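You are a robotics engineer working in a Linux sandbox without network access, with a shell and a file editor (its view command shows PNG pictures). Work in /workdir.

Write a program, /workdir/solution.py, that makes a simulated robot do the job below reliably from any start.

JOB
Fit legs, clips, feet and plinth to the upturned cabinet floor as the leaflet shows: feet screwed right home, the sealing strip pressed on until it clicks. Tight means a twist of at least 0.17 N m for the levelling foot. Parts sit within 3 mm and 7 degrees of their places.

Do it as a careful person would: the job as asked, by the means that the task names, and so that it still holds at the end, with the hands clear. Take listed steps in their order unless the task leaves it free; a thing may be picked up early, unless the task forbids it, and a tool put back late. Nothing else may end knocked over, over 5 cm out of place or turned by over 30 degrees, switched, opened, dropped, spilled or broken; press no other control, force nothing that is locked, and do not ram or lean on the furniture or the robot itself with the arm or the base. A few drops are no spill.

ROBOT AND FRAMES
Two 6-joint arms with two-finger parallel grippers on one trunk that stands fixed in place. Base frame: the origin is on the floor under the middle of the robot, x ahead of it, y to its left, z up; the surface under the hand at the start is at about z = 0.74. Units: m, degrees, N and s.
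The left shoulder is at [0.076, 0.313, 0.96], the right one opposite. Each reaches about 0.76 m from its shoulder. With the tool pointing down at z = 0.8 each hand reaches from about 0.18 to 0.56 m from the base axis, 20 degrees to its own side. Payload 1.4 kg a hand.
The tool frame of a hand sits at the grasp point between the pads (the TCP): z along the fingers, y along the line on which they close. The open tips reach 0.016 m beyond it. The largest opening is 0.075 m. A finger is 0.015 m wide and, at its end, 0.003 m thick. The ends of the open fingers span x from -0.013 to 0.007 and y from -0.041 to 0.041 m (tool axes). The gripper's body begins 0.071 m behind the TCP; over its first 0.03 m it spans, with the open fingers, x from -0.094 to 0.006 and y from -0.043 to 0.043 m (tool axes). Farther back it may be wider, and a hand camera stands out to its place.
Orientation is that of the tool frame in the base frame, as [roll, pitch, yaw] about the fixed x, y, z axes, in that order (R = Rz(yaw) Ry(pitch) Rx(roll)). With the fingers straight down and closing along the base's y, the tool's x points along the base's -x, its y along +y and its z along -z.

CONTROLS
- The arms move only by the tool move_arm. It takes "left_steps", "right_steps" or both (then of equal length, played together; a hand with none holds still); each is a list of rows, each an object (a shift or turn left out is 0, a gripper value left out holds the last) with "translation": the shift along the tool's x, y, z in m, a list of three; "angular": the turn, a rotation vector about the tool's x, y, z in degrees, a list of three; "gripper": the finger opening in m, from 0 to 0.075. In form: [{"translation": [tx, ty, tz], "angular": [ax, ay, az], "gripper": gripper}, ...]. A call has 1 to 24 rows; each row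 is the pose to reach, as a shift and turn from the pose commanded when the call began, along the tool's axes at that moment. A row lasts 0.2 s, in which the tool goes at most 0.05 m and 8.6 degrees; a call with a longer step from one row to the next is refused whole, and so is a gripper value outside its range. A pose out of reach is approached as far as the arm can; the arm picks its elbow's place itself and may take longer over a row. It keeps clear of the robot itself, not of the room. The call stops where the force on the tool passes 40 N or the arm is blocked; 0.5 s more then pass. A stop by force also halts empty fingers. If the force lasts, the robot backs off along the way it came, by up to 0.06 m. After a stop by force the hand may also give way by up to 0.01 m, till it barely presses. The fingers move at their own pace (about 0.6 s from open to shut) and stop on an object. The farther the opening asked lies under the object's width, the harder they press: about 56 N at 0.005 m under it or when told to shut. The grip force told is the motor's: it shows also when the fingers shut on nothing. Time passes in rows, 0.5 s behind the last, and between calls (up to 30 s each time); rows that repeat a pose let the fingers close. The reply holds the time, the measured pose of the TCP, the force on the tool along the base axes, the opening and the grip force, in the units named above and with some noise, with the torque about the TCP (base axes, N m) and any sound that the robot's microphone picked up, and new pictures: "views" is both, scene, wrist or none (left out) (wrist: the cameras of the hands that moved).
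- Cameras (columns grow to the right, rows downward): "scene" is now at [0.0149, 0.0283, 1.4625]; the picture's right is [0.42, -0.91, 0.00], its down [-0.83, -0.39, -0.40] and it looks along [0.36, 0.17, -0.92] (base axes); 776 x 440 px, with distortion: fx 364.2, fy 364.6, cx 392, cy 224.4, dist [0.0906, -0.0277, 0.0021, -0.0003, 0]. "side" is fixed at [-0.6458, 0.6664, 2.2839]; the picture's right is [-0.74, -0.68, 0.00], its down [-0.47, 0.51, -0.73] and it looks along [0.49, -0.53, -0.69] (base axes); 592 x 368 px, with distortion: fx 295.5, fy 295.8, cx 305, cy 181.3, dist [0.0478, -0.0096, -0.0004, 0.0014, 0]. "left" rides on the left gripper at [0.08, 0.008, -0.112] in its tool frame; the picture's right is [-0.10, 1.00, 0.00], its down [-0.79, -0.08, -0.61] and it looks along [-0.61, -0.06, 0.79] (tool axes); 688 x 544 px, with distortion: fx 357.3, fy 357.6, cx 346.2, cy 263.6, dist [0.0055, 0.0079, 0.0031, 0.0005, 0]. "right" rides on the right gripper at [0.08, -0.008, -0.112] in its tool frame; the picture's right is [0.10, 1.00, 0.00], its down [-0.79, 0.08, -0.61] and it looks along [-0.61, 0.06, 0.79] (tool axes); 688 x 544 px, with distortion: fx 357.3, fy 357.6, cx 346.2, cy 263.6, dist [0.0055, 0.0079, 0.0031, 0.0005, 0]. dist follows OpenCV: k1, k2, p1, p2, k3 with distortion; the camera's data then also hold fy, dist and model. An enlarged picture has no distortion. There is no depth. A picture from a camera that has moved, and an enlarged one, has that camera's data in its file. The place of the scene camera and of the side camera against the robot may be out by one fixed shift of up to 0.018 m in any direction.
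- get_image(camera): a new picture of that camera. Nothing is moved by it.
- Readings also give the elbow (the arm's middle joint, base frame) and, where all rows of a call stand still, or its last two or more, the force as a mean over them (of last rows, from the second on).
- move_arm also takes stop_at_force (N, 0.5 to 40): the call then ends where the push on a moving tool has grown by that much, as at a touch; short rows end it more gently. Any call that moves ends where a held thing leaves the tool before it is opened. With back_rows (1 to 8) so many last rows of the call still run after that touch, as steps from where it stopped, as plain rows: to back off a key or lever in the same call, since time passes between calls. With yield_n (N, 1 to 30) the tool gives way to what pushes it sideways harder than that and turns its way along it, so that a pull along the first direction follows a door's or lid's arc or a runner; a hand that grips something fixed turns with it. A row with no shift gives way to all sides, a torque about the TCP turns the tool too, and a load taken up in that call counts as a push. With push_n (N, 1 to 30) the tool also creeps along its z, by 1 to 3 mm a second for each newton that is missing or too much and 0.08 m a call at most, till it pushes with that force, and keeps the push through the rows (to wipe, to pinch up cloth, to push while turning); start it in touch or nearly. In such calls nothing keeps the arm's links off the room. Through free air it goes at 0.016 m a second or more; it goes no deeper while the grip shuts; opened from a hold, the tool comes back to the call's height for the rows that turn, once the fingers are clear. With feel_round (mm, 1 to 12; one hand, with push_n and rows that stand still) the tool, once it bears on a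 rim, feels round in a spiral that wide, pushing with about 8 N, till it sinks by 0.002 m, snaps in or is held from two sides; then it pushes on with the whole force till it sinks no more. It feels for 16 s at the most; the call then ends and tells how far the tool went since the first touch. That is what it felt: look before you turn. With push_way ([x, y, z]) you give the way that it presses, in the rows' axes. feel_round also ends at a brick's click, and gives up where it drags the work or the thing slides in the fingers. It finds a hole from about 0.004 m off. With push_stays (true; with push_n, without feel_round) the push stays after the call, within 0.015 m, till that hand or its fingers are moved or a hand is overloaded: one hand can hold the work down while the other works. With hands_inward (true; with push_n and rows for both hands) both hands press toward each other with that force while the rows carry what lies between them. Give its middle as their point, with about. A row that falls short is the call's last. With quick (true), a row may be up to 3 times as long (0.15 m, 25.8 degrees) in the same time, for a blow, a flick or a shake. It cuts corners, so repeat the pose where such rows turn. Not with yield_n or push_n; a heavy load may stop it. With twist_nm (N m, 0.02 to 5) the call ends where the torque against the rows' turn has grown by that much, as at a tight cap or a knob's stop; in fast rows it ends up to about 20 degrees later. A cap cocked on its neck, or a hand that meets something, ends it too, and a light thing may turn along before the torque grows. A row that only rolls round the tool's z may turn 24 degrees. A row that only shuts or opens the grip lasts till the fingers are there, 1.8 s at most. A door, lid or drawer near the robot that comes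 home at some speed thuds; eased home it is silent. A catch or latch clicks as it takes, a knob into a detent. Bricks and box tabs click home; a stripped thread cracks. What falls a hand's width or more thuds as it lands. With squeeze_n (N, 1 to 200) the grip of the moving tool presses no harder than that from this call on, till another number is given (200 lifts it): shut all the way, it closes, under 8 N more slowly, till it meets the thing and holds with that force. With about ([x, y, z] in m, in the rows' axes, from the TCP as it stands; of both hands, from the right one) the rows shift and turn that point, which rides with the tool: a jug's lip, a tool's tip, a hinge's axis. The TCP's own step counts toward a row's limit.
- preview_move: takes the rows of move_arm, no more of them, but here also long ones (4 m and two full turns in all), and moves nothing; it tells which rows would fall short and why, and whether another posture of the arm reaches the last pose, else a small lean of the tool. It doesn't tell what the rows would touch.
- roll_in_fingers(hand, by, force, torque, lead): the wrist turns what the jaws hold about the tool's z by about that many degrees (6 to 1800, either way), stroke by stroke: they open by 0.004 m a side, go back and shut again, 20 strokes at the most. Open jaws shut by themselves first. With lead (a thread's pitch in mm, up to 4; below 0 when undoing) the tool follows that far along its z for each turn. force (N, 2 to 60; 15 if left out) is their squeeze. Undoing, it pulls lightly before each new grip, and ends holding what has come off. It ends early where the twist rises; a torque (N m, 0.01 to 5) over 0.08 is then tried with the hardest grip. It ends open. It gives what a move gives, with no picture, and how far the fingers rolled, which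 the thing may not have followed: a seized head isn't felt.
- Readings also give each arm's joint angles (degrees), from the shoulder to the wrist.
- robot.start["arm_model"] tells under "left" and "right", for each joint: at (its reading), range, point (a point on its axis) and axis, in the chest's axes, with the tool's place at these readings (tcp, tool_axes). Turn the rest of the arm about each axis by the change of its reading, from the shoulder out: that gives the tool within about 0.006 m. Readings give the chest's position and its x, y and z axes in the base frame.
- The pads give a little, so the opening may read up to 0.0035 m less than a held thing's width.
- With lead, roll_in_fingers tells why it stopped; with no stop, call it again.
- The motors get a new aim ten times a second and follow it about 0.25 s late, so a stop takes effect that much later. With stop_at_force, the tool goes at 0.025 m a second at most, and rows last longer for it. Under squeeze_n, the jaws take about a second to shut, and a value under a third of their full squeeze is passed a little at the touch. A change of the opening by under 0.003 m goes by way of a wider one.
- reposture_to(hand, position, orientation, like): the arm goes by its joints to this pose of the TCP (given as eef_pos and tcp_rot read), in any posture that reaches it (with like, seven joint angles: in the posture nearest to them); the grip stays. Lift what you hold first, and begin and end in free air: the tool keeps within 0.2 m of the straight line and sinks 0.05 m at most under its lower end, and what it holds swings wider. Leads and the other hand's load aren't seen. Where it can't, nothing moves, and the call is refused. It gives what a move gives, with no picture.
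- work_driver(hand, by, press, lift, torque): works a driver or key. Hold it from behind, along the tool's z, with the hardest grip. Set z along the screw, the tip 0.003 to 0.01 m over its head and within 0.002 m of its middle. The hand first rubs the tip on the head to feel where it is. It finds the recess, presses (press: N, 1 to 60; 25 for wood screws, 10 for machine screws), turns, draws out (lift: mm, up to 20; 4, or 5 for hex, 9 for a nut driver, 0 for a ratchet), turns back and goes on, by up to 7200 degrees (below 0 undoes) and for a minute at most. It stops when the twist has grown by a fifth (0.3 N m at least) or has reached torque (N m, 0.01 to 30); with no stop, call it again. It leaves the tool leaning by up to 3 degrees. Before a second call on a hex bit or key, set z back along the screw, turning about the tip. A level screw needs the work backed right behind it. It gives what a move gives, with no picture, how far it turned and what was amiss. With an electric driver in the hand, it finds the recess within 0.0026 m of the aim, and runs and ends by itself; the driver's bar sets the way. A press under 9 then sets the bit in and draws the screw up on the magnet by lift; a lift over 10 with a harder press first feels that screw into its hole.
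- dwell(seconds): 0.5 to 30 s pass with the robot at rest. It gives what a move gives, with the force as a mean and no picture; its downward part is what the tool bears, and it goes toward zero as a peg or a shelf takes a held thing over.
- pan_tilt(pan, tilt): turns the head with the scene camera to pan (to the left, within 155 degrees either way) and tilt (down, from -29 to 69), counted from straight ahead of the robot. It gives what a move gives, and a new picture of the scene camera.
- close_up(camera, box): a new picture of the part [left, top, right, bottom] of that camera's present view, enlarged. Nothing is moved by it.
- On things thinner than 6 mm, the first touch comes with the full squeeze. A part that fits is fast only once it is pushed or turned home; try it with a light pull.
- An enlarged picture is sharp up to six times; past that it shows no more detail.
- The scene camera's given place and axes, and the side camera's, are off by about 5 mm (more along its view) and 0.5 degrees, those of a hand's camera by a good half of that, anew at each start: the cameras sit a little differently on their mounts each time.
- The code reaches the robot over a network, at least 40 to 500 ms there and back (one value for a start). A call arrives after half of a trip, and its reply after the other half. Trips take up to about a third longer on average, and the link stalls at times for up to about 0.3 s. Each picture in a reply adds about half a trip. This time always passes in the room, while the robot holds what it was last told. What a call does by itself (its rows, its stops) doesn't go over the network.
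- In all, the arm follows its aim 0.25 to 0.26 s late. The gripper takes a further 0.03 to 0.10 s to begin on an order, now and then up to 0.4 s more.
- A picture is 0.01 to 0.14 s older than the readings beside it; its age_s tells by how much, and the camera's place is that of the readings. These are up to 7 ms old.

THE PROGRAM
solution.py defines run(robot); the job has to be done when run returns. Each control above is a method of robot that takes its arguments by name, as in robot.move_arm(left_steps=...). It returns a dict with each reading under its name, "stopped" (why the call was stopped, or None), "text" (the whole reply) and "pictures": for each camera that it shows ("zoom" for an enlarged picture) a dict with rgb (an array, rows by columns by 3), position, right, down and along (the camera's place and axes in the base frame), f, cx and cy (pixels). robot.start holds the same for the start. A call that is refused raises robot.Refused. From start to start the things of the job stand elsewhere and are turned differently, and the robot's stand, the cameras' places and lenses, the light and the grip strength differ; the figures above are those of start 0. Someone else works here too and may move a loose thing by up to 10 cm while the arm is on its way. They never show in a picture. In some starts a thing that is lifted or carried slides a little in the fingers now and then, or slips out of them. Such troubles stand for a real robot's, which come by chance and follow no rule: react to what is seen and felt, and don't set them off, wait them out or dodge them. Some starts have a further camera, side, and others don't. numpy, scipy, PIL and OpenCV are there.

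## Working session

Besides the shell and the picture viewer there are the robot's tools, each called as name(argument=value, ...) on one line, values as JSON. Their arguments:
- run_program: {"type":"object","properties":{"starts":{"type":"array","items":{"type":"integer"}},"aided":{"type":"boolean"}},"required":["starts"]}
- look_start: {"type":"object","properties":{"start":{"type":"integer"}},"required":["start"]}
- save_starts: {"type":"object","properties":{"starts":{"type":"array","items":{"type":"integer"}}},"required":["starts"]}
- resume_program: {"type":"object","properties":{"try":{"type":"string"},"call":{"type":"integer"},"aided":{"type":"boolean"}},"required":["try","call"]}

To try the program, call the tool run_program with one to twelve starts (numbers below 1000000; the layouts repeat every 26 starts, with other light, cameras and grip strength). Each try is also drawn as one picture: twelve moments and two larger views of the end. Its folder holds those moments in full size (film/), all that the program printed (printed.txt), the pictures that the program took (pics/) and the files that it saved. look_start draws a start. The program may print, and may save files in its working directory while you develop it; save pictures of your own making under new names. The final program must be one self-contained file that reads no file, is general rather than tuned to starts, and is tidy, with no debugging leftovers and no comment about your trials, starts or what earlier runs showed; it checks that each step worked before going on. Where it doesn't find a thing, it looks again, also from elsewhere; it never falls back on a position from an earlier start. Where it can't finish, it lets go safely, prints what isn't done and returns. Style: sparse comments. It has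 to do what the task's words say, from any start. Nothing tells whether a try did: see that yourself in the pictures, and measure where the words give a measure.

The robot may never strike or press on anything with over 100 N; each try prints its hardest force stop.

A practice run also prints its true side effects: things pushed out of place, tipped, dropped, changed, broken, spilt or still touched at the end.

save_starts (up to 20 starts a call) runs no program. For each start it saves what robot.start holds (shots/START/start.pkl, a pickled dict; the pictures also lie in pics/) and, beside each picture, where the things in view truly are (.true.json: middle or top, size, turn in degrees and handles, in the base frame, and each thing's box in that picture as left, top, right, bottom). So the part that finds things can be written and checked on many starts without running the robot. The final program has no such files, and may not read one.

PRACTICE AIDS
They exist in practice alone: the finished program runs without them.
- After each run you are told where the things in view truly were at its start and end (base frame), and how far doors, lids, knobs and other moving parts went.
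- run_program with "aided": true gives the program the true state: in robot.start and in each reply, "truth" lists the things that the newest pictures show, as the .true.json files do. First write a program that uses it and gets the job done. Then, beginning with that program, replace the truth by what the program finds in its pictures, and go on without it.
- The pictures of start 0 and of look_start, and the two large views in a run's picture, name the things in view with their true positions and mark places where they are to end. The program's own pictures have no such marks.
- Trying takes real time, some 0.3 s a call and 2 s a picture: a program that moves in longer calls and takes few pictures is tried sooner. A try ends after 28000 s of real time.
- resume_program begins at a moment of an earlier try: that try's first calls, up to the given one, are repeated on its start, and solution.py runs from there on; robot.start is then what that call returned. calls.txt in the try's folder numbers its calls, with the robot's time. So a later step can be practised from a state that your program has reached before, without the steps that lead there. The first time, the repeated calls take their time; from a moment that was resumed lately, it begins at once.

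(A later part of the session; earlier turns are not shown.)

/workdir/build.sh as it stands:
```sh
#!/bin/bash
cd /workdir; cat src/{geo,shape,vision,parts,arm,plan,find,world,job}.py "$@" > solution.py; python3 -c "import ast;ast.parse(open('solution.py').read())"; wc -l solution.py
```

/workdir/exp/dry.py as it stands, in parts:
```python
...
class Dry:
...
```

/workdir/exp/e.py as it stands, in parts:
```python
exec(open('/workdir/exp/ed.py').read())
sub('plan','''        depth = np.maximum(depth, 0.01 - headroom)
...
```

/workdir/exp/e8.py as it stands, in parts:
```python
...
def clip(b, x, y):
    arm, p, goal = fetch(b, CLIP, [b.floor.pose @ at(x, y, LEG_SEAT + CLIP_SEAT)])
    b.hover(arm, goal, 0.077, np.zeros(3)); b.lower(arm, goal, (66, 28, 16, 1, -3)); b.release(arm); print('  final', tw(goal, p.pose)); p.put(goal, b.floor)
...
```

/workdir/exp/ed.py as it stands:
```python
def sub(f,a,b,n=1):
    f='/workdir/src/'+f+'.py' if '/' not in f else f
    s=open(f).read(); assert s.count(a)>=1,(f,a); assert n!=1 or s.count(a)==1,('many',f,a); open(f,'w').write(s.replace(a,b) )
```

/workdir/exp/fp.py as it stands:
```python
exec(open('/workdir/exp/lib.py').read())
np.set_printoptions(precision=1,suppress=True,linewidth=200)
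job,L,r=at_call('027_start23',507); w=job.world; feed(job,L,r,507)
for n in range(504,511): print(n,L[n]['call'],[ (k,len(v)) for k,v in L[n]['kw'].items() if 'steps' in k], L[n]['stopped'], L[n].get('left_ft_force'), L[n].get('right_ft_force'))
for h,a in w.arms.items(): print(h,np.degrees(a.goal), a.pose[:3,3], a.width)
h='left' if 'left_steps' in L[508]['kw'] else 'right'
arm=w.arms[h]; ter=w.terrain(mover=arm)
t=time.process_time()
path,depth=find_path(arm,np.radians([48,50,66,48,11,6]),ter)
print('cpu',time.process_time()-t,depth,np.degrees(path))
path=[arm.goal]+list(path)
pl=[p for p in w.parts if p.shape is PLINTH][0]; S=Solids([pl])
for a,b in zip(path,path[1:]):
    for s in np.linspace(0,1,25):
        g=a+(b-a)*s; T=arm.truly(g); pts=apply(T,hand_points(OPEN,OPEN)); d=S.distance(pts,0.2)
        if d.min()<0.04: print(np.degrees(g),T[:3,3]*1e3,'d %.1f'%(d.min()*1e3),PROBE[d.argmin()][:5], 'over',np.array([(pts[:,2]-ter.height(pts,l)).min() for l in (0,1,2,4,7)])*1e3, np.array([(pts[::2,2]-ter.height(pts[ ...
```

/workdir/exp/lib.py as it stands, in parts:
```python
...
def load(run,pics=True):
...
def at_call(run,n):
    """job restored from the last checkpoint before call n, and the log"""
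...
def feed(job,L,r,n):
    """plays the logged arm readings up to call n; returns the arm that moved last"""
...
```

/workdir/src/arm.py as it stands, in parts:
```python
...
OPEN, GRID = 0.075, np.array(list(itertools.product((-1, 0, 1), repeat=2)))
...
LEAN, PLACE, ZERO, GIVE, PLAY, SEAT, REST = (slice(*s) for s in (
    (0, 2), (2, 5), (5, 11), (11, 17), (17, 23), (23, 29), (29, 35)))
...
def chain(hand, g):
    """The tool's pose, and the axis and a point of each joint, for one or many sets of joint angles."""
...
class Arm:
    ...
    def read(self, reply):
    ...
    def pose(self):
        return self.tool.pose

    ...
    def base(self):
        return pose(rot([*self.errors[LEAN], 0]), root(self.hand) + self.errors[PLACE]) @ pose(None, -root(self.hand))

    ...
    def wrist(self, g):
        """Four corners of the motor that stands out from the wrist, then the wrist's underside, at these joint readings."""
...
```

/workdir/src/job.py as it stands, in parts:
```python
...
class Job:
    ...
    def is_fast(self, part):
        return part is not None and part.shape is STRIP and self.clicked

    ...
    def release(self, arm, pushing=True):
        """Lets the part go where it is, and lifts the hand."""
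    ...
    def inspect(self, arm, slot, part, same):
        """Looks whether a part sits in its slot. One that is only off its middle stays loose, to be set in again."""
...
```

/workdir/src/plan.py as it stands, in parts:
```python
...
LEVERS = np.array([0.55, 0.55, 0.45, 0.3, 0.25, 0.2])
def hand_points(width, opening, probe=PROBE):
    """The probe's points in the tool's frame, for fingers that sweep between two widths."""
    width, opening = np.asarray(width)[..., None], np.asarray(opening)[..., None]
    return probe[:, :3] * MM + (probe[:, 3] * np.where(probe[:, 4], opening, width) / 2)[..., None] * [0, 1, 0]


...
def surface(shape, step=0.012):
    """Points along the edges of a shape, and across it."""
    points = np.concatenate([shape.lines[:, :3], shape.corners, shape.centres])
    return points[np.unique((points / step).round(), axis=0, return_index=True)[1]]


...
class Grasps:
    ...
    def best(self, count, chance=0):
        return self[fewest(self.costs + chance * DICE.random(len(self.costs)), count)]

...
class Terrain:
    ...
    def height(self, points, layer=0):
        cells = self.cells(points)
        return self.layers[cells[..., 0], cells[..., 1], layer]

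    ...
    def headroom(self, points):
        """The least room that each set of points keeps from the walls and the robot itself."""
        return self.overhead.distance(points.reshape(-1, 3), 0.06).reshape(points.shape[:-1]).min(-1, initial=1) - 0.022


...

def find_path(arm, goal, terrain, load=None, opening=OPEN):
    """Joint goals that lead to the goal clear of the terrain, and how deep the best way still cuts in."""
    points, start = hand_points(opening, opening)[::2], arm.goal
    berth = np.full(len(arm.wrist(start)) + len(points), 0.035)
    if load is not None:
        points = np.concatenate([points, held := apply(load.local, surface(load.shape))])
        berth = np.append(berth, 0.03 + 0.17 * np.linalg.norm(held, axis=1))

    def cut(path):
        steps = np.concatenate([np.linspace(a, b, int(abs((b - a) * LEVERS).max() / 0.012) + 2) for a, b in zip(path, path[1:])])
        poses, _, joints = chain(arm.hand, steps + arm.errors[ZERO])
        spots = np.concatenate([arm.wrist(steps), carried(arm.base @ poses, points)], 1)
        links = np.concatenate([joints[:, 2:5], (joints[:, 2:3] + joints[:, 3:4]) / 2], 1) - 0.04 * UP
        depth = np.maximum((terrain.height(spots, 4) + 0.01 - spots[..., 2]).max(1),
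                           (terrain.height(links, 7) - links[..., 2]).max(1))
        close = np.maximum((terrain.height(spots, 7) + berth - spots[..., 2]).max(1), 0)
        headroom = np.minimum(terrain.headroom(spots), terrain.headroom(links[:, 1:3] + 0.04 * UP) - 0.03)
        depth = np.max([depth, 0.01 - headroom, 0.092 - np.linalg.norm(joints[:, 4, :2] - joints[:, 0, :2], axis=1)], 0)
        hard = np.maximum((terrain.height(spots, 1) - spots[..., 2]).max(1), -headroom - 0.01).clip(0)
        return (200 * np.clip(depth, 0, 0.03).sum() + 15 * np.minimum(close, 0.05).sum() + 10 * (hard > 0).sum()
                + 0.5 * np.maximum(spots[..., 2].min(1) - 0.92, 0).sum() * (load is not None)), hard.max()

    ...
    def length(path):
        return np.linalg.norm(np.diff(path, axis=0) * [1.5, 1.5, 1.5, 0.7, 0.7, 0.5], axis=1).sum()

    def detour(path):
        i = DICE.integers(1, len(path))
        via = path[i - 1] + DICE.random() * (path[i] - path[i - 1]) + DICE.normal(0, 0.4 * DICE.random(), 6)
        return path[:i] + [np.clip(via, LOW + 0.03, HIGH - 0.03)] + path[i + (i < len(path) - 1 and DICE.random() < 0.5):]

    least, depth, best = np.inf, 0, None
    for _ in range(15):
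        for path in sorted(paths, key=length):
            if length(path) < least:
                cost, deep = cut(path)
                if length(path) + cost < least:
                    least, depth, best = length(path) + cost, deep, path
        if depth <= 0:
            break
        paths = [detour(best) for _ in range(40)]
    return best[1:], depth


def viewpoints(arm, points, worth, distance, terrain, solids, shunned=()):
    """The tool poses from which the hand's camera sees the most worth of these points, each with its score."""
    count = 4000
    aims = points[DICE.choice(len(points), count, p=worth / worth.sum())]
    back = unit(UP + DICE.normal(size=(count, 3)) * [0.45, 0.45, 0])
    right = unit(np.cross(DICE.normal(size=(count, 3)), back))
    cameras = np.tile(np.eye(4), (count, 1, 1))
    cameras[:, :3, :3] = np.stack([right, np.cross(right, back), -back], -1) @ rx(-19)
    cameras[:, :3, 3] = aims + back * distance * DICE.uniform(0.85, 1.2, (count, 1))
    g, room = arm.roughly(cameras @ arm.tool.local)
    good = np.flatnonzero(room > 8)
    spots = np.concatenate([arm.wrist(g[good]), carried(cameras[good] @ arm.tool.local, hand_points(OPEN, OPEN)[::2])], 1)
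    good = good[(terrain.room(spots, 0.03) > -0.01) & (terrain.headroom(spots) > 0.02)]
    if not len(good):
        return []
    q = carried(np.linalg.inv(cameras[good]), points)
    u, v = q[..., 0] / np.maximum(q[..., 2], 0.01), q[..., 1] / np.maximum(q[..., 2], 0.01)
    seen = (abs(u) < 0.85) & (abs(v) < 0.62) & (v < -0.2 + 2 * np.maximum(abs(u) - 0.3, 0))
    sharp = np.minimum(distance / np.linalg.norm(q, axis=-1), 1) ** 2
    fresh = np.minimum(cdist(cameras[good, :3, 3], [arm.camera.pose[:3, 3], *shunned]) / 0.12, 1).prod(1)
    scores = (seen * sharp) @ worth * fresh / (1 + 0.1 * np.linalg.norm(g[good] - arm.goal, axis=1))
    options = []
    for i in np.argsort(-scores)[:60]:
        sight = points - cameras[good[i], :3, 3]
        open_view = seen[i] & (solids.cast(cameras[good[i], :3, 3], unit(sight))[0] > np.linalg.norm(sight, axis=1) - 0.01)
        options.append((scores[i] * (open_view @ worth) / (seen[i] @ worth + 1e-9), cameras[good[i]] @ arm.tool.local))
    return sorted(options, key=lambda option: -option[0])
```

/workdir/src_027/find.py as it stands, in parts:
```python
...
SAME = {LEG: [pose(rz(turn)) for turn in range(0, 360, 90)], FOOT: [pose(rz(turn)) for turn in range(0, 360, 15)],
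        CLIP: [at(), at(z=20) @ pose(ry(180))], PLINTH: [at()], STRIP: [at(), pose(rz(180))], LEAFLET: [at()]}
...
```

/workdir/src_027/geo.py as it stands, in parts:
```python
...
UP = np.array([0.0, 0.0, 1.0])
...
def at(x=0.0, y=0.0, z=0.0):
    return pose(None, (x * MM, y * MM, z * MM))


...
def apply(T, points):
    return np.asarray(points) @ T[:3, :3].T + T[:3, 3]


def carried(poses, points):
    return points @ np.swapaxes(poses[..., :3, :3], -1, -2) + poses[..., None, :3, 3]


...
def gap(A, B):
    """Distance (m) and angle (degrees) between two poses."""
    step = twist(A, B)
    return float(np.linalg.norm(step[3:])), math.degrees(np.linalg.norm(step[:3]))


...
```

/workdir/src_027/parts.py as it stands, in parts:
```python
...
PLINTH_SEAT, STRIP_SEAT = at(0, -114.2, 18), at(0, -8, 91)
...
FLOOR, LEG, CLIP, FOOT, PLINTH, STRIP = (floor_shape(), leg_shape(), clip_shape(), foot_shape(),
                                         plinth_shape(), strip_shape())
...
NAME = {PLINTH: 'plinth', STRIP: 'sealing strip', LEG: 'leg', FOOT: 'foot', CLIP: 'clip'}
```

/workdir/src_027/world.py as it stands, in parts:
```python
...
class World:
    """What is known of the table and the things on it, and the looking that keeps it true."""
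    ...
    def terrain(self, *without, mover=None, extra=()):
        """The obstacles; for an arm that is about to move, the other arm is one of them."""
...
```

```bash
cd /workdir && cat >> exp/fp.py <<'E'
import inspect
src=open('/workdir/src/plan.py').read(); s=src[src.index('def find_path'):src.index('def viewpoints')]
s=s.replace("    least, depth, best = np.inf","    for p in paths: print(len(p),'%.2f'%length(p),'%.2f %.1f'%(cut(p)[0],cut(p)[1]*1e3),[chain(arm.hand,g)[0][:3,3].round(2).tolist() for g in p[1:-1]])\n    least, depth, best = np.inf")
exec(s); find_path(arm,np.radians([48,50,66,48,11,6]),ter)
print(w.extent, pl.pose[:3,3], w.floor.pose[:3,3])
E
sed -i 's/precision=1/precision=3/' exp/fp.py; python3 exp/fp.py | tail -36
```

```text
[43.734 46.599 67.327 48.548 10.563  8.077] [432.258 612.809 854.036] d 3.8 [ 6.519 -3.859  7.    -1.     1.   ] over [22.09  10.862  1.515 -6.176 -6.286] [45.489 32.826 21.037 -6.176 -6.286]
[45.867 48.3   66.664 48.274 10.782  7.038] [422.113 625.821 843.386] d 12.7 [  8.   -6.6 -15.   -1.    1. ] over [ 44.887  38.13   38.12   12.228 -16.313] [ 50.124  50.108  50.099  47.44  -16.313]
[48. 50. 66. 48. 11.  6.] [411.349 638.31  832.641] d 18.8 [  9.3   -10.404 -28.     -1.      1.   ] over [ 40.977  40.961  40.951  40.909 -18.59 ] [ 40.977  40.961  40.951  40.909 -10.051]
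2 2.96 279.42 18.8 []
3 3.16 167.78 15.5 [[0.28, 0.05, 0.95]]
3 3.19 49.41 0.0 [[0.41, 0.65, 0.88]]
4 3.37 42.31 0.0 [[0.28, 0.05, 0.95], [0.41, 0.65, 0.88]]
3 2.99 152.96 13.6 [[0.48, 0.28, 0.92]]
5 3.40 40.81 0.0 [[0.28, 0.05, 0.95], [0.45, 0.28, 0.96], [0.41, 0.65, 0.88]]
3 3.39 155.33 13.6 [[0.28, 0.05, 0.99]]
3 3.54 40.97 0.0 [[0.41, 0.65, 0.92]]
4 3.90 43.55 0.0 [[0.28, 0.05, 0.99], [0.41, 0.65, 0.92]]
3 3.11 91.54 6.9 [[0.48, 0.28, 0.96]]
5 3.92 44.35 0.0 [[0.28, 0.05, 0.99], [0.45, 0.28, 1.0], [0.41, 0.65, 0.92]]
3 3.55 125.68 12.1 [[0.24, 0.09, 0.99]]
3 3.39 48.91 0.0 [[0.37, 0.61, 0.92]]
4 3.92 49.74 0.0 [[0.24, 0.09, 0.99], [0.37, 0.61, 0.92]]
3 3.09 88.11 8.1 [[0.42, 0.29, 0.96]]
5 3.94 50.14 0.0 [[0.24, 0.09, 0.99], [0.39, 0.29, 1.0], [0.37, 0.61, 0.92]]
3 3.58 99.65 8.1 [[0.28, 0.05, 1.01]]
3 3.64 40.57 0.0 [[0.39, 0.63, 0.98]]
4 4.22 45.87 0.0 [[0.28, 0.05, 1.01], [0.39, 0.63, 0.98]]
3 3.27 48.26 0.0 [[0.45, 0.28, 1.02]]
5 4.28 46.27 0.0 [[0.28, 0.05, 1.01], [0.48, 0.28, 1.04], [0.39, 0.63, 0.98]]
3 3.87 81.65 4.5 [[0.28, 0.06, 1.05]]
3 3.73 42.19 0.0 [[0.35, 0.59, 1.04]]
4 4.53 50.39 0.0 [[0.28, 0.06, 1.05], [0.35, 0.59, 1.04]]
3 3.23 39.52 0.0 [[0.47, 0.28, 1.06]]
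5 4.59 50.79 0.0 [[0.28, 0.06, 1.05], [0.46, 0.28, 1.09], [0.35, 0.59, 1.04]]
3 3.43 180.23 15.8 [[0.32, 0.01, 0.94]]
3 3.04 54.51 0.0 [[0.41, 0.65, 0.87]]
4 3.51 51.03 0.0 [[0.32, 0.01, 0.94], [0.41, 0.65, 0.87]]
3 3.36 157.83 13.8 [[0.53, 0.28, 0.91]]
5 3.60 46.13 0.0 [[0.32, 0.01, 0.94], [0.5, 0.28, 0.95], [0.41, 0.65, 0.87]]
[[ 0.112 -0.465]
 [ 0.93   0.774]] [0.345 0.571 0.75 ] [0.365 0.154 0.74 ]
```

```bash
cd /workdir && cat > exp/fp2.py <<'E'
exec(open('/workdir/exp/lib.py').read())
np.set_printoptions(precision=0,suppress=True,linewidth=250)
job,L,r=at_call('027_start23',507); w=job.world; feed(job,L,r,507)
arm=w.arms['left']; ter=w.terrain(mover=arm)
src=open('/workdir/src/plan.py').read(); s=src[src.index('def find_path'):src.index('def viewpoints')]
s=s.replace("        depth = np.max([depth, 0.01","        if V: print('spots',(terrain.height(spots, 4) + 0.01 - spots[..., 2]).max(1).clip(0)*1e3,'\\nlinks',(terrain.height(links, 7) - links[..., 2]).max(1).clip(0)*1e3,'\\nhead',(0.01-headroom).clip(0)*1e3,'\\nclose',close*1e3)\n        depth = np.max([depth, 0.01")
s=s.replace("    return best[1:], depth","    globals()['V']=1; print(cut(best)); print(cut(paths[17]))\n    return best[1:], depth")
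V=0
exec(s); find_path(arm,np.radians([48,50,66,48,11,6]),ter)
E
python3 exp/fp2.py
```

```text
spots [0. 0. 0. 0. 0. 0. 0. 0. 0. 0. 0. 0. 0. 0. 0. 0. 0. 0. 0. 0. 0. 0. 0. 0. 0. 0. 0. 0. 0. 0. 0. 0. 0. 0. 0. 0. 0. 0. 0. 0. 0. 0. 0. 0. 0. 0. 0. 0. 0. 0. 0. 0. 0. 0. 0. 0. 0. 0. 0. 0. 0. 0. 0. 0. 0. 0. 0. 0. 0. 0. 0. 0. 0. 0. 0. 0. 0. 0. 2. 8. 0. 0. 0.
 0.] 
links [0. 0. 0. 0. 0. 0. 0. 0. 0. 0. 0. 0. 0. 0. 0. 0. 0. 0. 0. 0. 0. 0. 0. 0. 0. 0. 0. 0. 0. 0. 0. 0. 0. 0. 0. 0. 0. 0. 0. 0. 0. 0. 0. 0. 0. 0. 0. 0. 0. 0. 0. 0. 0. 0. 0. 0. 0. 0. 0. 0. 0. 0. 0. 0. 0. 0. 0. 0. 0. 0. 0. 0. 0. 0. 0. 0. 0. 0. 0. 0. 0. 0. 0.
 0.] 
head [2. 2. 2. 2. 2. 2. 2. 2. 2. 2. 2. 2. 2. 2. 2. 2. 2. 2. 2. 2. 2. 2. 2. 2. 2. 2. 2. 2. 2. 2. 2. 2. 2. 2. 2. 2. 2. 2. 2. 2. 2. 2. 2. 2. 2. 2. 2. 2. 2. 2. 2. 2. 2. 2. 2. 2. 2. 2. 2. 2. 2. 2. 2. 2. 2. 2. 2. 2. 2. 2. 2. 2. 2. 2. 2. 2. 2. 2. 2. 2. 2. 2. 2.
 2.] 
close [13. 10.  8.  5.  3.  0.  0.  0.  0.  0.  0.  0.  0.  0.  0.  0.  0.  0.  0.  0.  0.  0.  0.  0.  0.  0.  0.  0.  0.  0.  0.  0.  0.  0.  0.  0.  0.  0.  0.  0.  0.  0.  0.  0.  0.  0.  0.  0.  0.  0.  0.  0.  0.  0.  0.  0.  0.  0.  0.  0.  0.  0.
  0.  0.  0.  0.  0.  0.  0.  0.  0.  0.  0.  6.  4. 10. 16. 22. 27. 33. 39. 45. 51. 18.]
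(np.float64(39.51682026385437), np.float64(0.0))
spots [0. 0. 0. 0. 0. 0. 0. 0. 0. 0. 0. 0. 0. 0. 0. 0. 0. 0. 0. 0. 0. 0. 0. 0. 0. 0. 0. 0. 0. 0. 0. 0. 0. 0. 0. 0. 0. 0. 0. 0. 0. 0. 0. 0. 0. 0. 0. 0. 0. 0. 0. 0. 0. 0. 0. 0. 0. 0. 0. 0. 0. 0. 0. 0. 0. 0. 0. 0. 0. 0. 0. 0. 0. 0. 0. 0. 0. 0. 0. 0. 0. 0. 0.
 0. 0. 0. 0. 0. 0. 0. 0. 0. 0. 0. 0. 0. 0.] 
links [0. 0. 0. 0. 0. 0. 0. 0. 0. 0. 0. 0. 0. 0. 0. 0. 0. 0. 0. 0. 0. 0. 0. 0. 0. 0. 0. 0. 0. 0. 0. 0. 0. 0. 0. 0. 0. 0. 0. 0. 0. 0. 0. 0. 0. 0. 0. 0. 0. 0. 0. 0. 0. 0. 0. 0. 0. 0. 0. 0. 0. 0. 0. 0. 0. 0. 0. 0. 0. 0. 0. 0. 0. 0. 0. 0. 0. 0. 0. 0. 0. 0. 0.
 0. 0. 0. 0. 0. 0. 0. 0. 0. 0. 0. 0. 0. 0.] 
head [2. 2. 2. 2. 2. 2. 2. 2. 2. 2. 2. 2. 2. 2. 2. 2. 2. 2. 2. 2. 2. 2. 2. 2. 2. 2. 2. 2. 2. 2. 2. 2. 2. 2. 2. 2. 2. 2. 2. 2. 2. 2. 2. 2. 2. 2. 2. 2. 2. 2. 2. 2. 2. 2. 2. 2. 2. 2. 2. 2. 2. 2. 2. 2. 2. 2. 2. 2. 2. 2. 2. 2. 2. 2. 2. 2. 2. 2. 2. 2. 2. 2. 2.
 2. 2. 2. 2. 2. 2. 2. 2. 2. 2. 2. 2. 2. 2.] 
close [13. 12. 11. 10.  9.  8.  7.  6.  5.  5.  4.  3.  1.  0.  0.  0.  0.  0.  0.  0.  0.  0.  0.  0.  0.  0.  0.  0.  0.  0.  0.  0.  0.  0.  0.  0.  0.  0.  0.  0.  0.  0.  0.  0.  0.  0.  0.  0.  0.  0.  0.  0.  0.  0.  0.  0.  0.  0.  0.  0.  0.  0.
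  0.  0.  0.  0.  0.  0.  0.  0.  0.  0.  0.  0.  0.  0.  0.  0.  0.  0.  0.  0.  0.  0.  0.  0.  0.  0.  0.  0.  0.  0.  0.  0.  0.  6. 18.]
(np.float64(40.57023951878604), np.float64(0.0))
```

```bash
cd /workdir && cat exp/dry.py && cat exp/hook2.py tools/dryall.sh
```

```text
exec(open('/workdir/exp/lib.py').read())
import inspect
class Dry:
    class Refused(Exception): pass
    def __init__(s): s.n=0; s.last={'t':0}; s.truth=[]; s.floor=None; s.t=0; s.tot=0
    def bind(s,job):
        s.job=job; s.T={h:chain(h,a.sent)[0] for h,a in job.world.arms.items()}; s.w={h:a.width for h,a in job.world.arms.items()}
    def reply(s,stopped=None):
        r={'t':s.t,'stopped':stopped,'text':'heard: snap' if any(f.function=='click' for f in inspect.stack(0)) and any(f.function=='press' for f in inspect.stack(0)) else '','pictures':{}}
        for h,T in s.T.items():
            r.update({h+'_eef_pos':T[:3,3],h+'_tcp_rot':Rotation.from_matrix(T[:3,:3]).as_euler('xyz',degrees=True),h+'_ft_force':[0,0,0],h+'_moment':[0,0,0.6*(s.tot>1090)],h+'_width':s.w[h],h+'_grasp_force':0,h+'_joint angles':[0]*7})
        s.n+=1; s.last=r; return r
    def reposture_to(s,hand,position,orientation,like):
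        s.T[hand]=pose(Rotation.from_euler('xyz',orientation,degrees=True).as_matrix(),position); return s.reply()
    def move_arm(s,**kw):
        h='left' if 'left_steps' in kw else 'right'; rows=kw[h+'_steps']; T0=s.T[h]; s.t+=0.5; assert 1<=len(rows)<=24
        for r in rows:
            T=twisted(T0,np.r_[np.radians(r['angular']),r['translation']]); d,a=gap(s.T[h],T); assert d<0.05 and a<8.6; s.T[h]=T; s.t+=0.2
            if inverse(h,T)[1]<-1.2: print('   !!! out of range',h,np.degrees(inverse(h,T)[0]),[f.function for f in inspect.stack()[1:7]]); break
            if s.w[h]==0.047: s.tot+=a
            if 'gripper' in r:
                s.w[h]=r['gripper']
                if r['gripper']==0:
                    for f in inspect.stack(0):
                        if f.function=='shut': s.w[h]=f.frame.f_locals['grasp'].widths-0.002
                        if f.function=='screw': s.w[h]=0.047
                        if f.function=='scoop': s.w[h]=0.015
                        if f.function=='recover': s.w[h]=s.job.world.arms[h].width
        if 'twist_nm' not in kw and not any(f.function=='screw' for f in inspect.stack(0)): s.tot=0
        return s.reply()
World.look=lambda *a:None; World.examine=lambda *a:2; World.check_load=lambda *a:True; World.views_of=lambda *a:[]; World.refit=lambda *a:(1,1)
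Job.plinth_seat=lambda *a:PLINTH_SEAT
World.survey=lambda s:[s.park(a) for a in s.arms.values()]
_scr=Job.screw
def screw(s,slot): DEV.robot.tot=0; return _scr(s,slot)
Job.screw=screw
QUIET=len(sys.argv)>2
if QUIET:
    _L=LOG
    def LOG(*a):
        if a[0]=='travel':
            if float(a[-1].split()[1])>0: _L(*a)
        elif a[0] in ('TROUBLE','SCREW') or (a[0]=='DELIVER' and (len({o[0] for o in a[3]})>1 or min(o[1] for o in a[3])>12)) or (a[0]=='FETCH' and float(a[4].split()[1])>14): _L(*a[:5])
path=sorted(glob.glob(f'/workdir/runs/{sys.argv[1]}/cp*.pkl'))[0] if '.pkl' not in sys.argv[1] else '/workdir/runs/'+sys.argv[1]
r=DEV.robot=Dry(); DEV.shots=False; job=restore(r,path); r.bind(job); World.clearness=lambda *a:1; DEV.world=job.world
if os.environ.get('SKIP'):
    for sl in job.slots[:10]:
        if sl.part is None: sl.fill(job.world.loose(sl.shape)[0])
        sl.part.local=sl.seat; sl.done=True
if os.environ.get('HOOK'): exec(open(os.environ['HOOK']).read())
t=time.time(); job.run(); print(sys.argv[1],'calls',r.n,'sim %.0f cpu %.0f'%(r.t,time.time()-t))
_done=set()
def _refit(s,views,part,spread):
    if any(f.function=='inspect' for f in inspect.stack(0)) and part.shape in (PLINTH,STRIP) and part.shape not in _done:
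        _done.add(part.shape); part.local=part.local@at(x=3.2)
    return 1,1
World.refit=_refit
#!/bin/bash
cd /workdir; for r in "$@"; do echo $r; done | xargs -P2 -I{} sh -c 'python3 exp/dry.py {} q 2>&1 | sed "s/  */ /g" | cut -c1-150 > out/dry_{}.txt'
for r in "$@"; do cat out/dry_$r.txt | grep -v "SCREW\|All parts\|FETCH" ; done
```

```bash
cd /workdir && cp src/plan.py exp/plan_old.py && python3 - <<'E'
exec(open('/workdir/exp/ed.py').read())
sub('plan',"terrain.headroom(links[:, 1:3] + 0.04 * UP) - 0.03)","terrain.headroom(links[:, 1:3] + 0.04 * UP) - 0.028)")
sub('plan',"""        return (200 * np.clip(depth, 0, 0.03).sum() + 15 * np.minimum(close, 0.05).sum() + 10 * (hard > 0).sum()
""","""        return (400 * np.clip(depth, 0, 0.03).sum() + 15 * np.minimum(close, 0.05).sum() + 10 * (hard > 0).sum()
""")
sub('plan',"[1.5, 1.5, 1.5, 0.7, 0.7, 0.5], axis=1).sum()","[4.5, 4.5, 4.5, 2, 2, 1.5], axis=1).sum()")
E
cat > exp/hook3.py <<'E'
_s=open('/workdir/exp/plan_old.py').read(); exec(_s[_s.index('def find_path'):_s.index('def viewpoints')].replace('def find_path','def old_path'))
_new=find_path; STAT=[]
def meas(arm,path,terrain,load,opening):
    pts=hand_points(opening,opening)
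    if load is not None: pts=np.concatenate([pts,apply(load.local,surface(load.shape))])
    path=[arm.goal]+list(path)
    steps=np.concatenate([np.linspace(a,b,int(abs((b-a)*LEVERS).max()/0.005)+2) for a,b in zip(path,path[1:])])
    T=chain(arm.hand,steps+arm.errors[ZERO])[0]; sp=np.concatenate([arm.wrist(steps),carried(arm.base@T,pts)],1)
    cl=np.max([np.minimum((sp[...,2]-terrain.height(sp,l)).min(1),terrain.MARGINS[l]) for l in range(8)],0)
    return cl.min(),min(cl[0],cl[-1]),len(steps)*0.005,terrain.headroom(sp).min(),T[:,2,3].max()
def find_path(arm,goal,terrain,load=None,opening=OPEN):
    t=time.process_time(); o=old_path(arm,goal,terrain,load,opening); t1=time.process_time(); n=_new(arm,goal,terrain,load,opening); t2=time.process_time()
    a,b=meas(arm,o[0],terrain,load,opening),meas(arm,n[0],terrain,load,opening); STAT.append((*a,t1-t,*b,t2-t1))
    if min(a[0],b[0])<min(0.014,a[1]-0.002): print('   PATH',load and NAME[load.shape],'ends %.0f old %.0f new %.0f len %.2f %.2f'%(a[1]*1e3,a[0]*1e3,b[0]*1e3,a[2],b[2]))
    return n
import atexit; atexit.register(lambda:print('mean',np.mean(STAT,0).round(3),len(STAT)))
E
HOOK=exp/hook3.py tools/dryall.sh 027_start23 027_start4 027_start15 027_start12
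```

```text
 PATH None ends 20 old 11 new 20 len 0.39 0.47
[85 128] DELIVER leg left [('insert', inf), ('hand_over', 16.9), ('set_down', 67.1)]
 PATH None ends 20 old 6 new 20 len 0.50 0.69
[148 228] DELIVER clip left [('insert', 13.9)]
 PATH None ends 14 old 10 new 14 len 0.62 0.71
027_start23 calls 588 sim 991 cpu 83
mean [0.02 0.02 0.49 0.03 0.96 0.15 0.02 0.02 0.53 0.03 0.96 0.07] 58
 PATH None ends 20 old 6 new 20 len 0.51 0.65
[86 134] DELIVER leg left [('insert', inf), ('hand_over', inf), ('set_down', 65.3)]
[104 161] DELIVER leg left [('insert', inf), ('hand_over', 18.0), ('set_down', 65.9)]
[570 962] DELIVER plinth left [('insert', inf), ('hand_over', 45.2), ('set_down', 10.2)]
027_start4 calls 642 sim 1080 cpu 77
mean [0.02 0.02 0.48 0.03 0.97 0.15 0.02 0.02 0.51 0.03 0.97 0.05] 70
 PATH None ends 20 old 7 new 20 len 0.88 0.97
[88 142] DELIVER leg right [('insert', inf), ('hand_over', 13.3), ('set_down', 67.4)]
 PATH None ends 20 old 10 new 20 len 0.30 0.35
[152 249] DELIVER clip left [('insert', 13.1)]
 PATH None ends 14 old 14 new 10 len 0.17 0.32
 PATH foot ends 23 old 14 new 23 len 0.32 0.40
[597 1029] DELIVER plinth left [('insert', inf), ('hand_over', 34.4)]
[609 1056] DELIVER plinth right [('insert', inf), ('hand_over', inf), ('set_down', 19.2)]
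 PATH plinth ends 28 old 5 new 28 len 0.58 0.78
[658 1138] DELIVER sealing strip right [('insert', inf), ('hand_over', 16.4)]
027_start15 calls 694 sim 1202 cpu 62
mean [0.02 0.02 0.52 0.03 0.98 0.16 0.02 0.02 0.55 0.03 0.98 0.08] 80
 PATH None ends 28 old 10 new 20 len 0.65 0.76
 PATH foot ends 20 old 12 new 20 len 0.29 0.34
[558 931] DELIVER plinth left [('insert', inf), ('hand_over', 44.7), ('set_down', 15.6)]
 PATH plinth ends 25 old 11 new 10 len 0.79 0.89
 PATH plinth ends 20 old 10 new 10 len 0.85 0.85
027_start12 calls 632 sim 1058 cpu 61
mean [0.02 0.02 0.53 0.03 0.98 0.14 0.02 0.02 0.58 0.03 0.97 0.07] 55
```

```bash
cd /workdir && diff src/plan.py exp/plan_old.py; python3 exp/fp.py 2>&1 | sed -n 10,22p | cut -c1-170
```

```text
239c239
<         headroom = np.minimum(terrain.headroom(spots), terrain.headroom(links[:, 1:3] + 0.04 * UP) - 0.028)
---
>         headroom = np.minimum(terrain.headroom(spots), terrain.headroom(links[:, 1:3] + 0.04 * UP) - 0.03)
242c242
<         return (400 * np.clip(depth, 0, 0.03).sum() + 15 * np.minimum(close, 0.05).sum() + 10 * (hard > 0).sum()
---
>         return (200 * np.clip(depth, 0, 0.03).sum() + 15 * np.minimum(close, 0.05).sum() + 10 * (hard > 0).sum()
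258c258
<         return np.linalg.norm(np.diff(path, axis=0) * [4.5, 4.5, 4.5, 2, 2, 1.5], axis=1).sum()
---
>         return np.linalg.norm(np.diff(path, axis=0) * [1.5, 1.5, 1.5, 0.7, 0.7, 0.5], axis=1).sum()
cpu 0.17598639800000004 0.0 [[-54.388  17.498  90.389  69.925   0.512  55.841]
 [ -3.254  25.378  77.378  68.144   5.747  30.861]
 [ 48.     48.341  59.798  55.861  11.      6.   ]
 [ 48.     50.     66.     48.     11.      6.   ]]
[28.78  39.73  66.391 60.467  9.03  15.323] [466.169 500.079 908.856] d 38.3 [ 6.   2.9 14.7  1.   1. ] over [74.771 74.765 65.022 48.218 37.864] [106.318  91.767  91.767
[30.915 40.687 65.658 59.955  9.249 14.287] [462.684 515.854 905.057] d 34.3 [ 6.   2.9 14.7  1.   1. ] over [34.923 33.873 33.866 33.847 33.771] [44.624 36.307 34.219 34
[33.051 41.643 64.926 59.444  9.468 13.251] [458.542 531.616 901.198] d 30.2 [ 6.   2.9 14.7  1.   1. ] over [29.789 29.773 29.764 29.722 29.629] [30.14  30.124 30.114 30
[35.186 42.6   64.193 58.932  9.687 12.215] [453.739 547.337 897.279] d 26.0 [ 6.   2.9 14.7  1.   1. ] over [107.256 107.24   78.798  25.569  25.456] [107.256 107.24   7
[37.322 43.557 63.461 58.42   9.906 11.179] [448.272 562.988 893.301] d 22.2 [ 6.   0.  14.7  1.   0. ] over [106.139  86.073  86.073  69.714  21.258] [106.139  86.073  8
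[39.458 44.514 62.728 57.908 10.124 10.143] [442.14  578.538 889.264] d 29.0 [ 6.   0.  14.7 -1.   0. ] over [52.278 40.763 31.906 29.707 28.548] [52.278 40.763 31.906 29
[41.593 45.471 61.996 57.396 10.343  9.108] [435.343 593.957 885.171] d 25.3 [ 6.   0.  14.7 -1.   0. ] over [24.938 24.922 24.912 24.887 24.811] [24.938 24.922 24.912 24
[43.729 46.427 61.263 56.884 10.562  8.072] [427.883 609.216 881.021] d 21.6 [ 6.   0.  14.7 -1.   0. ] over [29.001 21.219 21.196 21.155 21.052] [60.677 21.219 21.196 21
[45.864 47.384 60.531 56.373 10.781  7.036] [419.761 624.285 876.816] d 18.1 [ 6.   0.  14.7 -1.   0. ] over [72.137 72.121 72.111 46.022 17.282] [85.611 85.595 85.585 69
```

```bash
cd /workdir && cat > hooks.py <<'E'
if START in (0, 10, 17, 14, 9):
    job.slots[-2].aim, job.slots[-2].leeway = (3.5 if START in (0, 17) else -3.5), 6
if START in (17, 14):
    def _patch(job, _leave=Job.leave, seen=[]):
        def leave(arm, slot):
            if job.is_fast(arm.load) and not seen:
                seen.append(1); part = arm.load; slot.seat = PLINTH_SEAT @ STRIP_SEAT
                same = min(SAME[slot.shape], key=lambda same: gap(slot.pose @ same, part.pose)[1])
                job.release(arm); return job.inspect(arm, slot, part, same)
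            return _leave(job, arm, slot)
        Job.leave = lambda s, arm, slot: leave(arm, slot)
    _patch(job)
E
cat > exp/hook4.py <<'E'
_rep=Dry.reply
def _reply(s,stopped=None):
    r=_rep(s,stopped)
    if any(f.function=='lower' and f.frame.f_locals['shape'] is STRIP for f in inspect.stack(0)) and any(f.function=='press' for f in inspect.stack(0)): r['text']='heard: snap'
    return r
Dry.reply=_reply
Job.plinth_seat=lambda *a:PLINTH_SEAT@at(x=3)
_done=set()
def _refit(s,views,part,spread):
    if any(f.function=='inspect' for f in inspect.stack(0)) and part.shape in (PLINTH,STRIP) and part.shape not in _done:
        _done.add(part.shape); part.local=part.local@at(x=3.2)
    return 1,1
World.refit=_refit
START=17; exec(open('/workdir/hooks.py').read())
E
(HOOK=exp/hook4.py SKIP=1 python3 exp/dry.py 027_start23 2>&1 | grep -v "entry\|travel" | cut -c1-170 | tail -32) & (SKIP=1 python3 exp/dry.py 027_start25 q 2>&1 | cut -c1-150 | tail; SKIP=1 python3 exp/dry.py 027_start5 q 2>&1 | cut -c1-150| tail); wait
```

```text
[0 0] FETCH plinth [0.34 0.57 0.8 ] left cost 7.7 truth: none
[1 2] plan left cost 7.7 grasp [-30.  -8.  86.] w 16/28 tilt in part 0 world 0 take 1.1
[8 12] at [ 0.05 -0.43  0.44  0.11 -0.   -0.01] [0 0 0]
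[9 12] shut 14.0 of 16.0 0 [0 0 0]
[10 14] DELIVER plinth left [('insert', 6.3)]
[21 30]   stage 19 [0. 0. 0.] [ 3.49 -0.   19.04] F [0 0 0] M [0. 0. 0.] ['']
[22 32]   stage 8 [0. 0. 0.] [3.5  0.02 8.09] F [0 0 0] M [0. 0. 0.] ['']
[26 36]   last [-0.    0.   -0.01] F [0 0 0] M [0. 0. 0.]
[28 39] INSPECT plinth [3.2 0.  0. ] truth: none
[28 39] FITTED plinth truth: none
[28 39] FETCH sealing strip [ 0.35 -0.26  0.76] right cost 9.3 truth: none
[30 45] plan right cost 9.3 grasp [27.33 -0.   15.69] w 23/35 tilt in part 15 world 15 take 1.2
[37 55] at [ 0.09 -0.47 -0.88  0.29  0.41 -0.17] [0 0 0]
[38 56] shut 20.6 of 22.6 0 [0 0 0]
[39 58] DELIVER sealing strip right [('insert', 7.9)]
[49 72]   stage -0.5 [0. 0. 0.] [ 4.06 -0.04 -0.62] F [0 0 0] M [0. 0. 0.] ['']
[50 73]   push [  8.9   -1.74 -10.69] F [0 0 0] ['heard: snap']
[53 77] INSPECT sealing strip [3.2 0.  0. ] truth: none
[53 77] FETCH sealing strip [0.24 0.15 0.86] left cost 11.2 truth: none
[55 84] plan left cost 11.2 grasp [-2.33  0.   15.69] w 23/35 tilt in part 15 world 15 take 5.5
[62 94] at [-0.51 -0.05  0.97 -0.01 -0.08 -0.06] [0 0 0]
[63 95] shut 20.6 of 22.6 0 [0 0 0]
[64 96]   leave [ 1.94 -1.48  7.95] True
[68 99]   last [-0.15  0.2   0.08] F [0 0 0] M [0. 0. 0.]
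[70 102] INSPECT sealing strip [0. 0. 0.] truth: none
[70 102] FITTED sealing strip truth: none
All parts are fitted.
027_start23 calls 72 sim 108 cpu 3
[0 0] FETCH plinth [0.5  0.78 0.76] left cost inf
[12 23] FETCH plinth [0.5  0.82 0.76] left cost inf
[27 50] DELIVER plinth left [('insert', inf), ('hand_over', 35.2)]
[39 76] DELIVER plinth right [('insert', inf), ('hand_over', 39.5), ('set_down', 15.6)]
All parts are fitted.
027_start25 calls 109 sim 187 cpu 7
[0 0] FETCH plinth [0.41 0.75 0.75] left cost inf
[16 36] DELIVER plinth left [('insert', inf), ('hand_over', 34.3)]
[29 67] DELIVER plinth right [('insert', inf), ('hand_over', 41.6), ('set_down', 15.0)]
[65 131] FETCH sealing strip [ 0.44 -0.22  0.76] right cost 16.1
All parts are fitted.
027_start5 calls 103 sim 196 cpu 20
```

```bash
cd /workdir && ./build.sh exp/dev.py exp/harness.py && ls only.txt resume.txt 2>/dev/null; cp -r src src_028; df -h /workdir | tail -1; du -sh runs
```

```text
2908 solution.py
/dev/vda        252G   13G   69G  16% /
12G	runs
```

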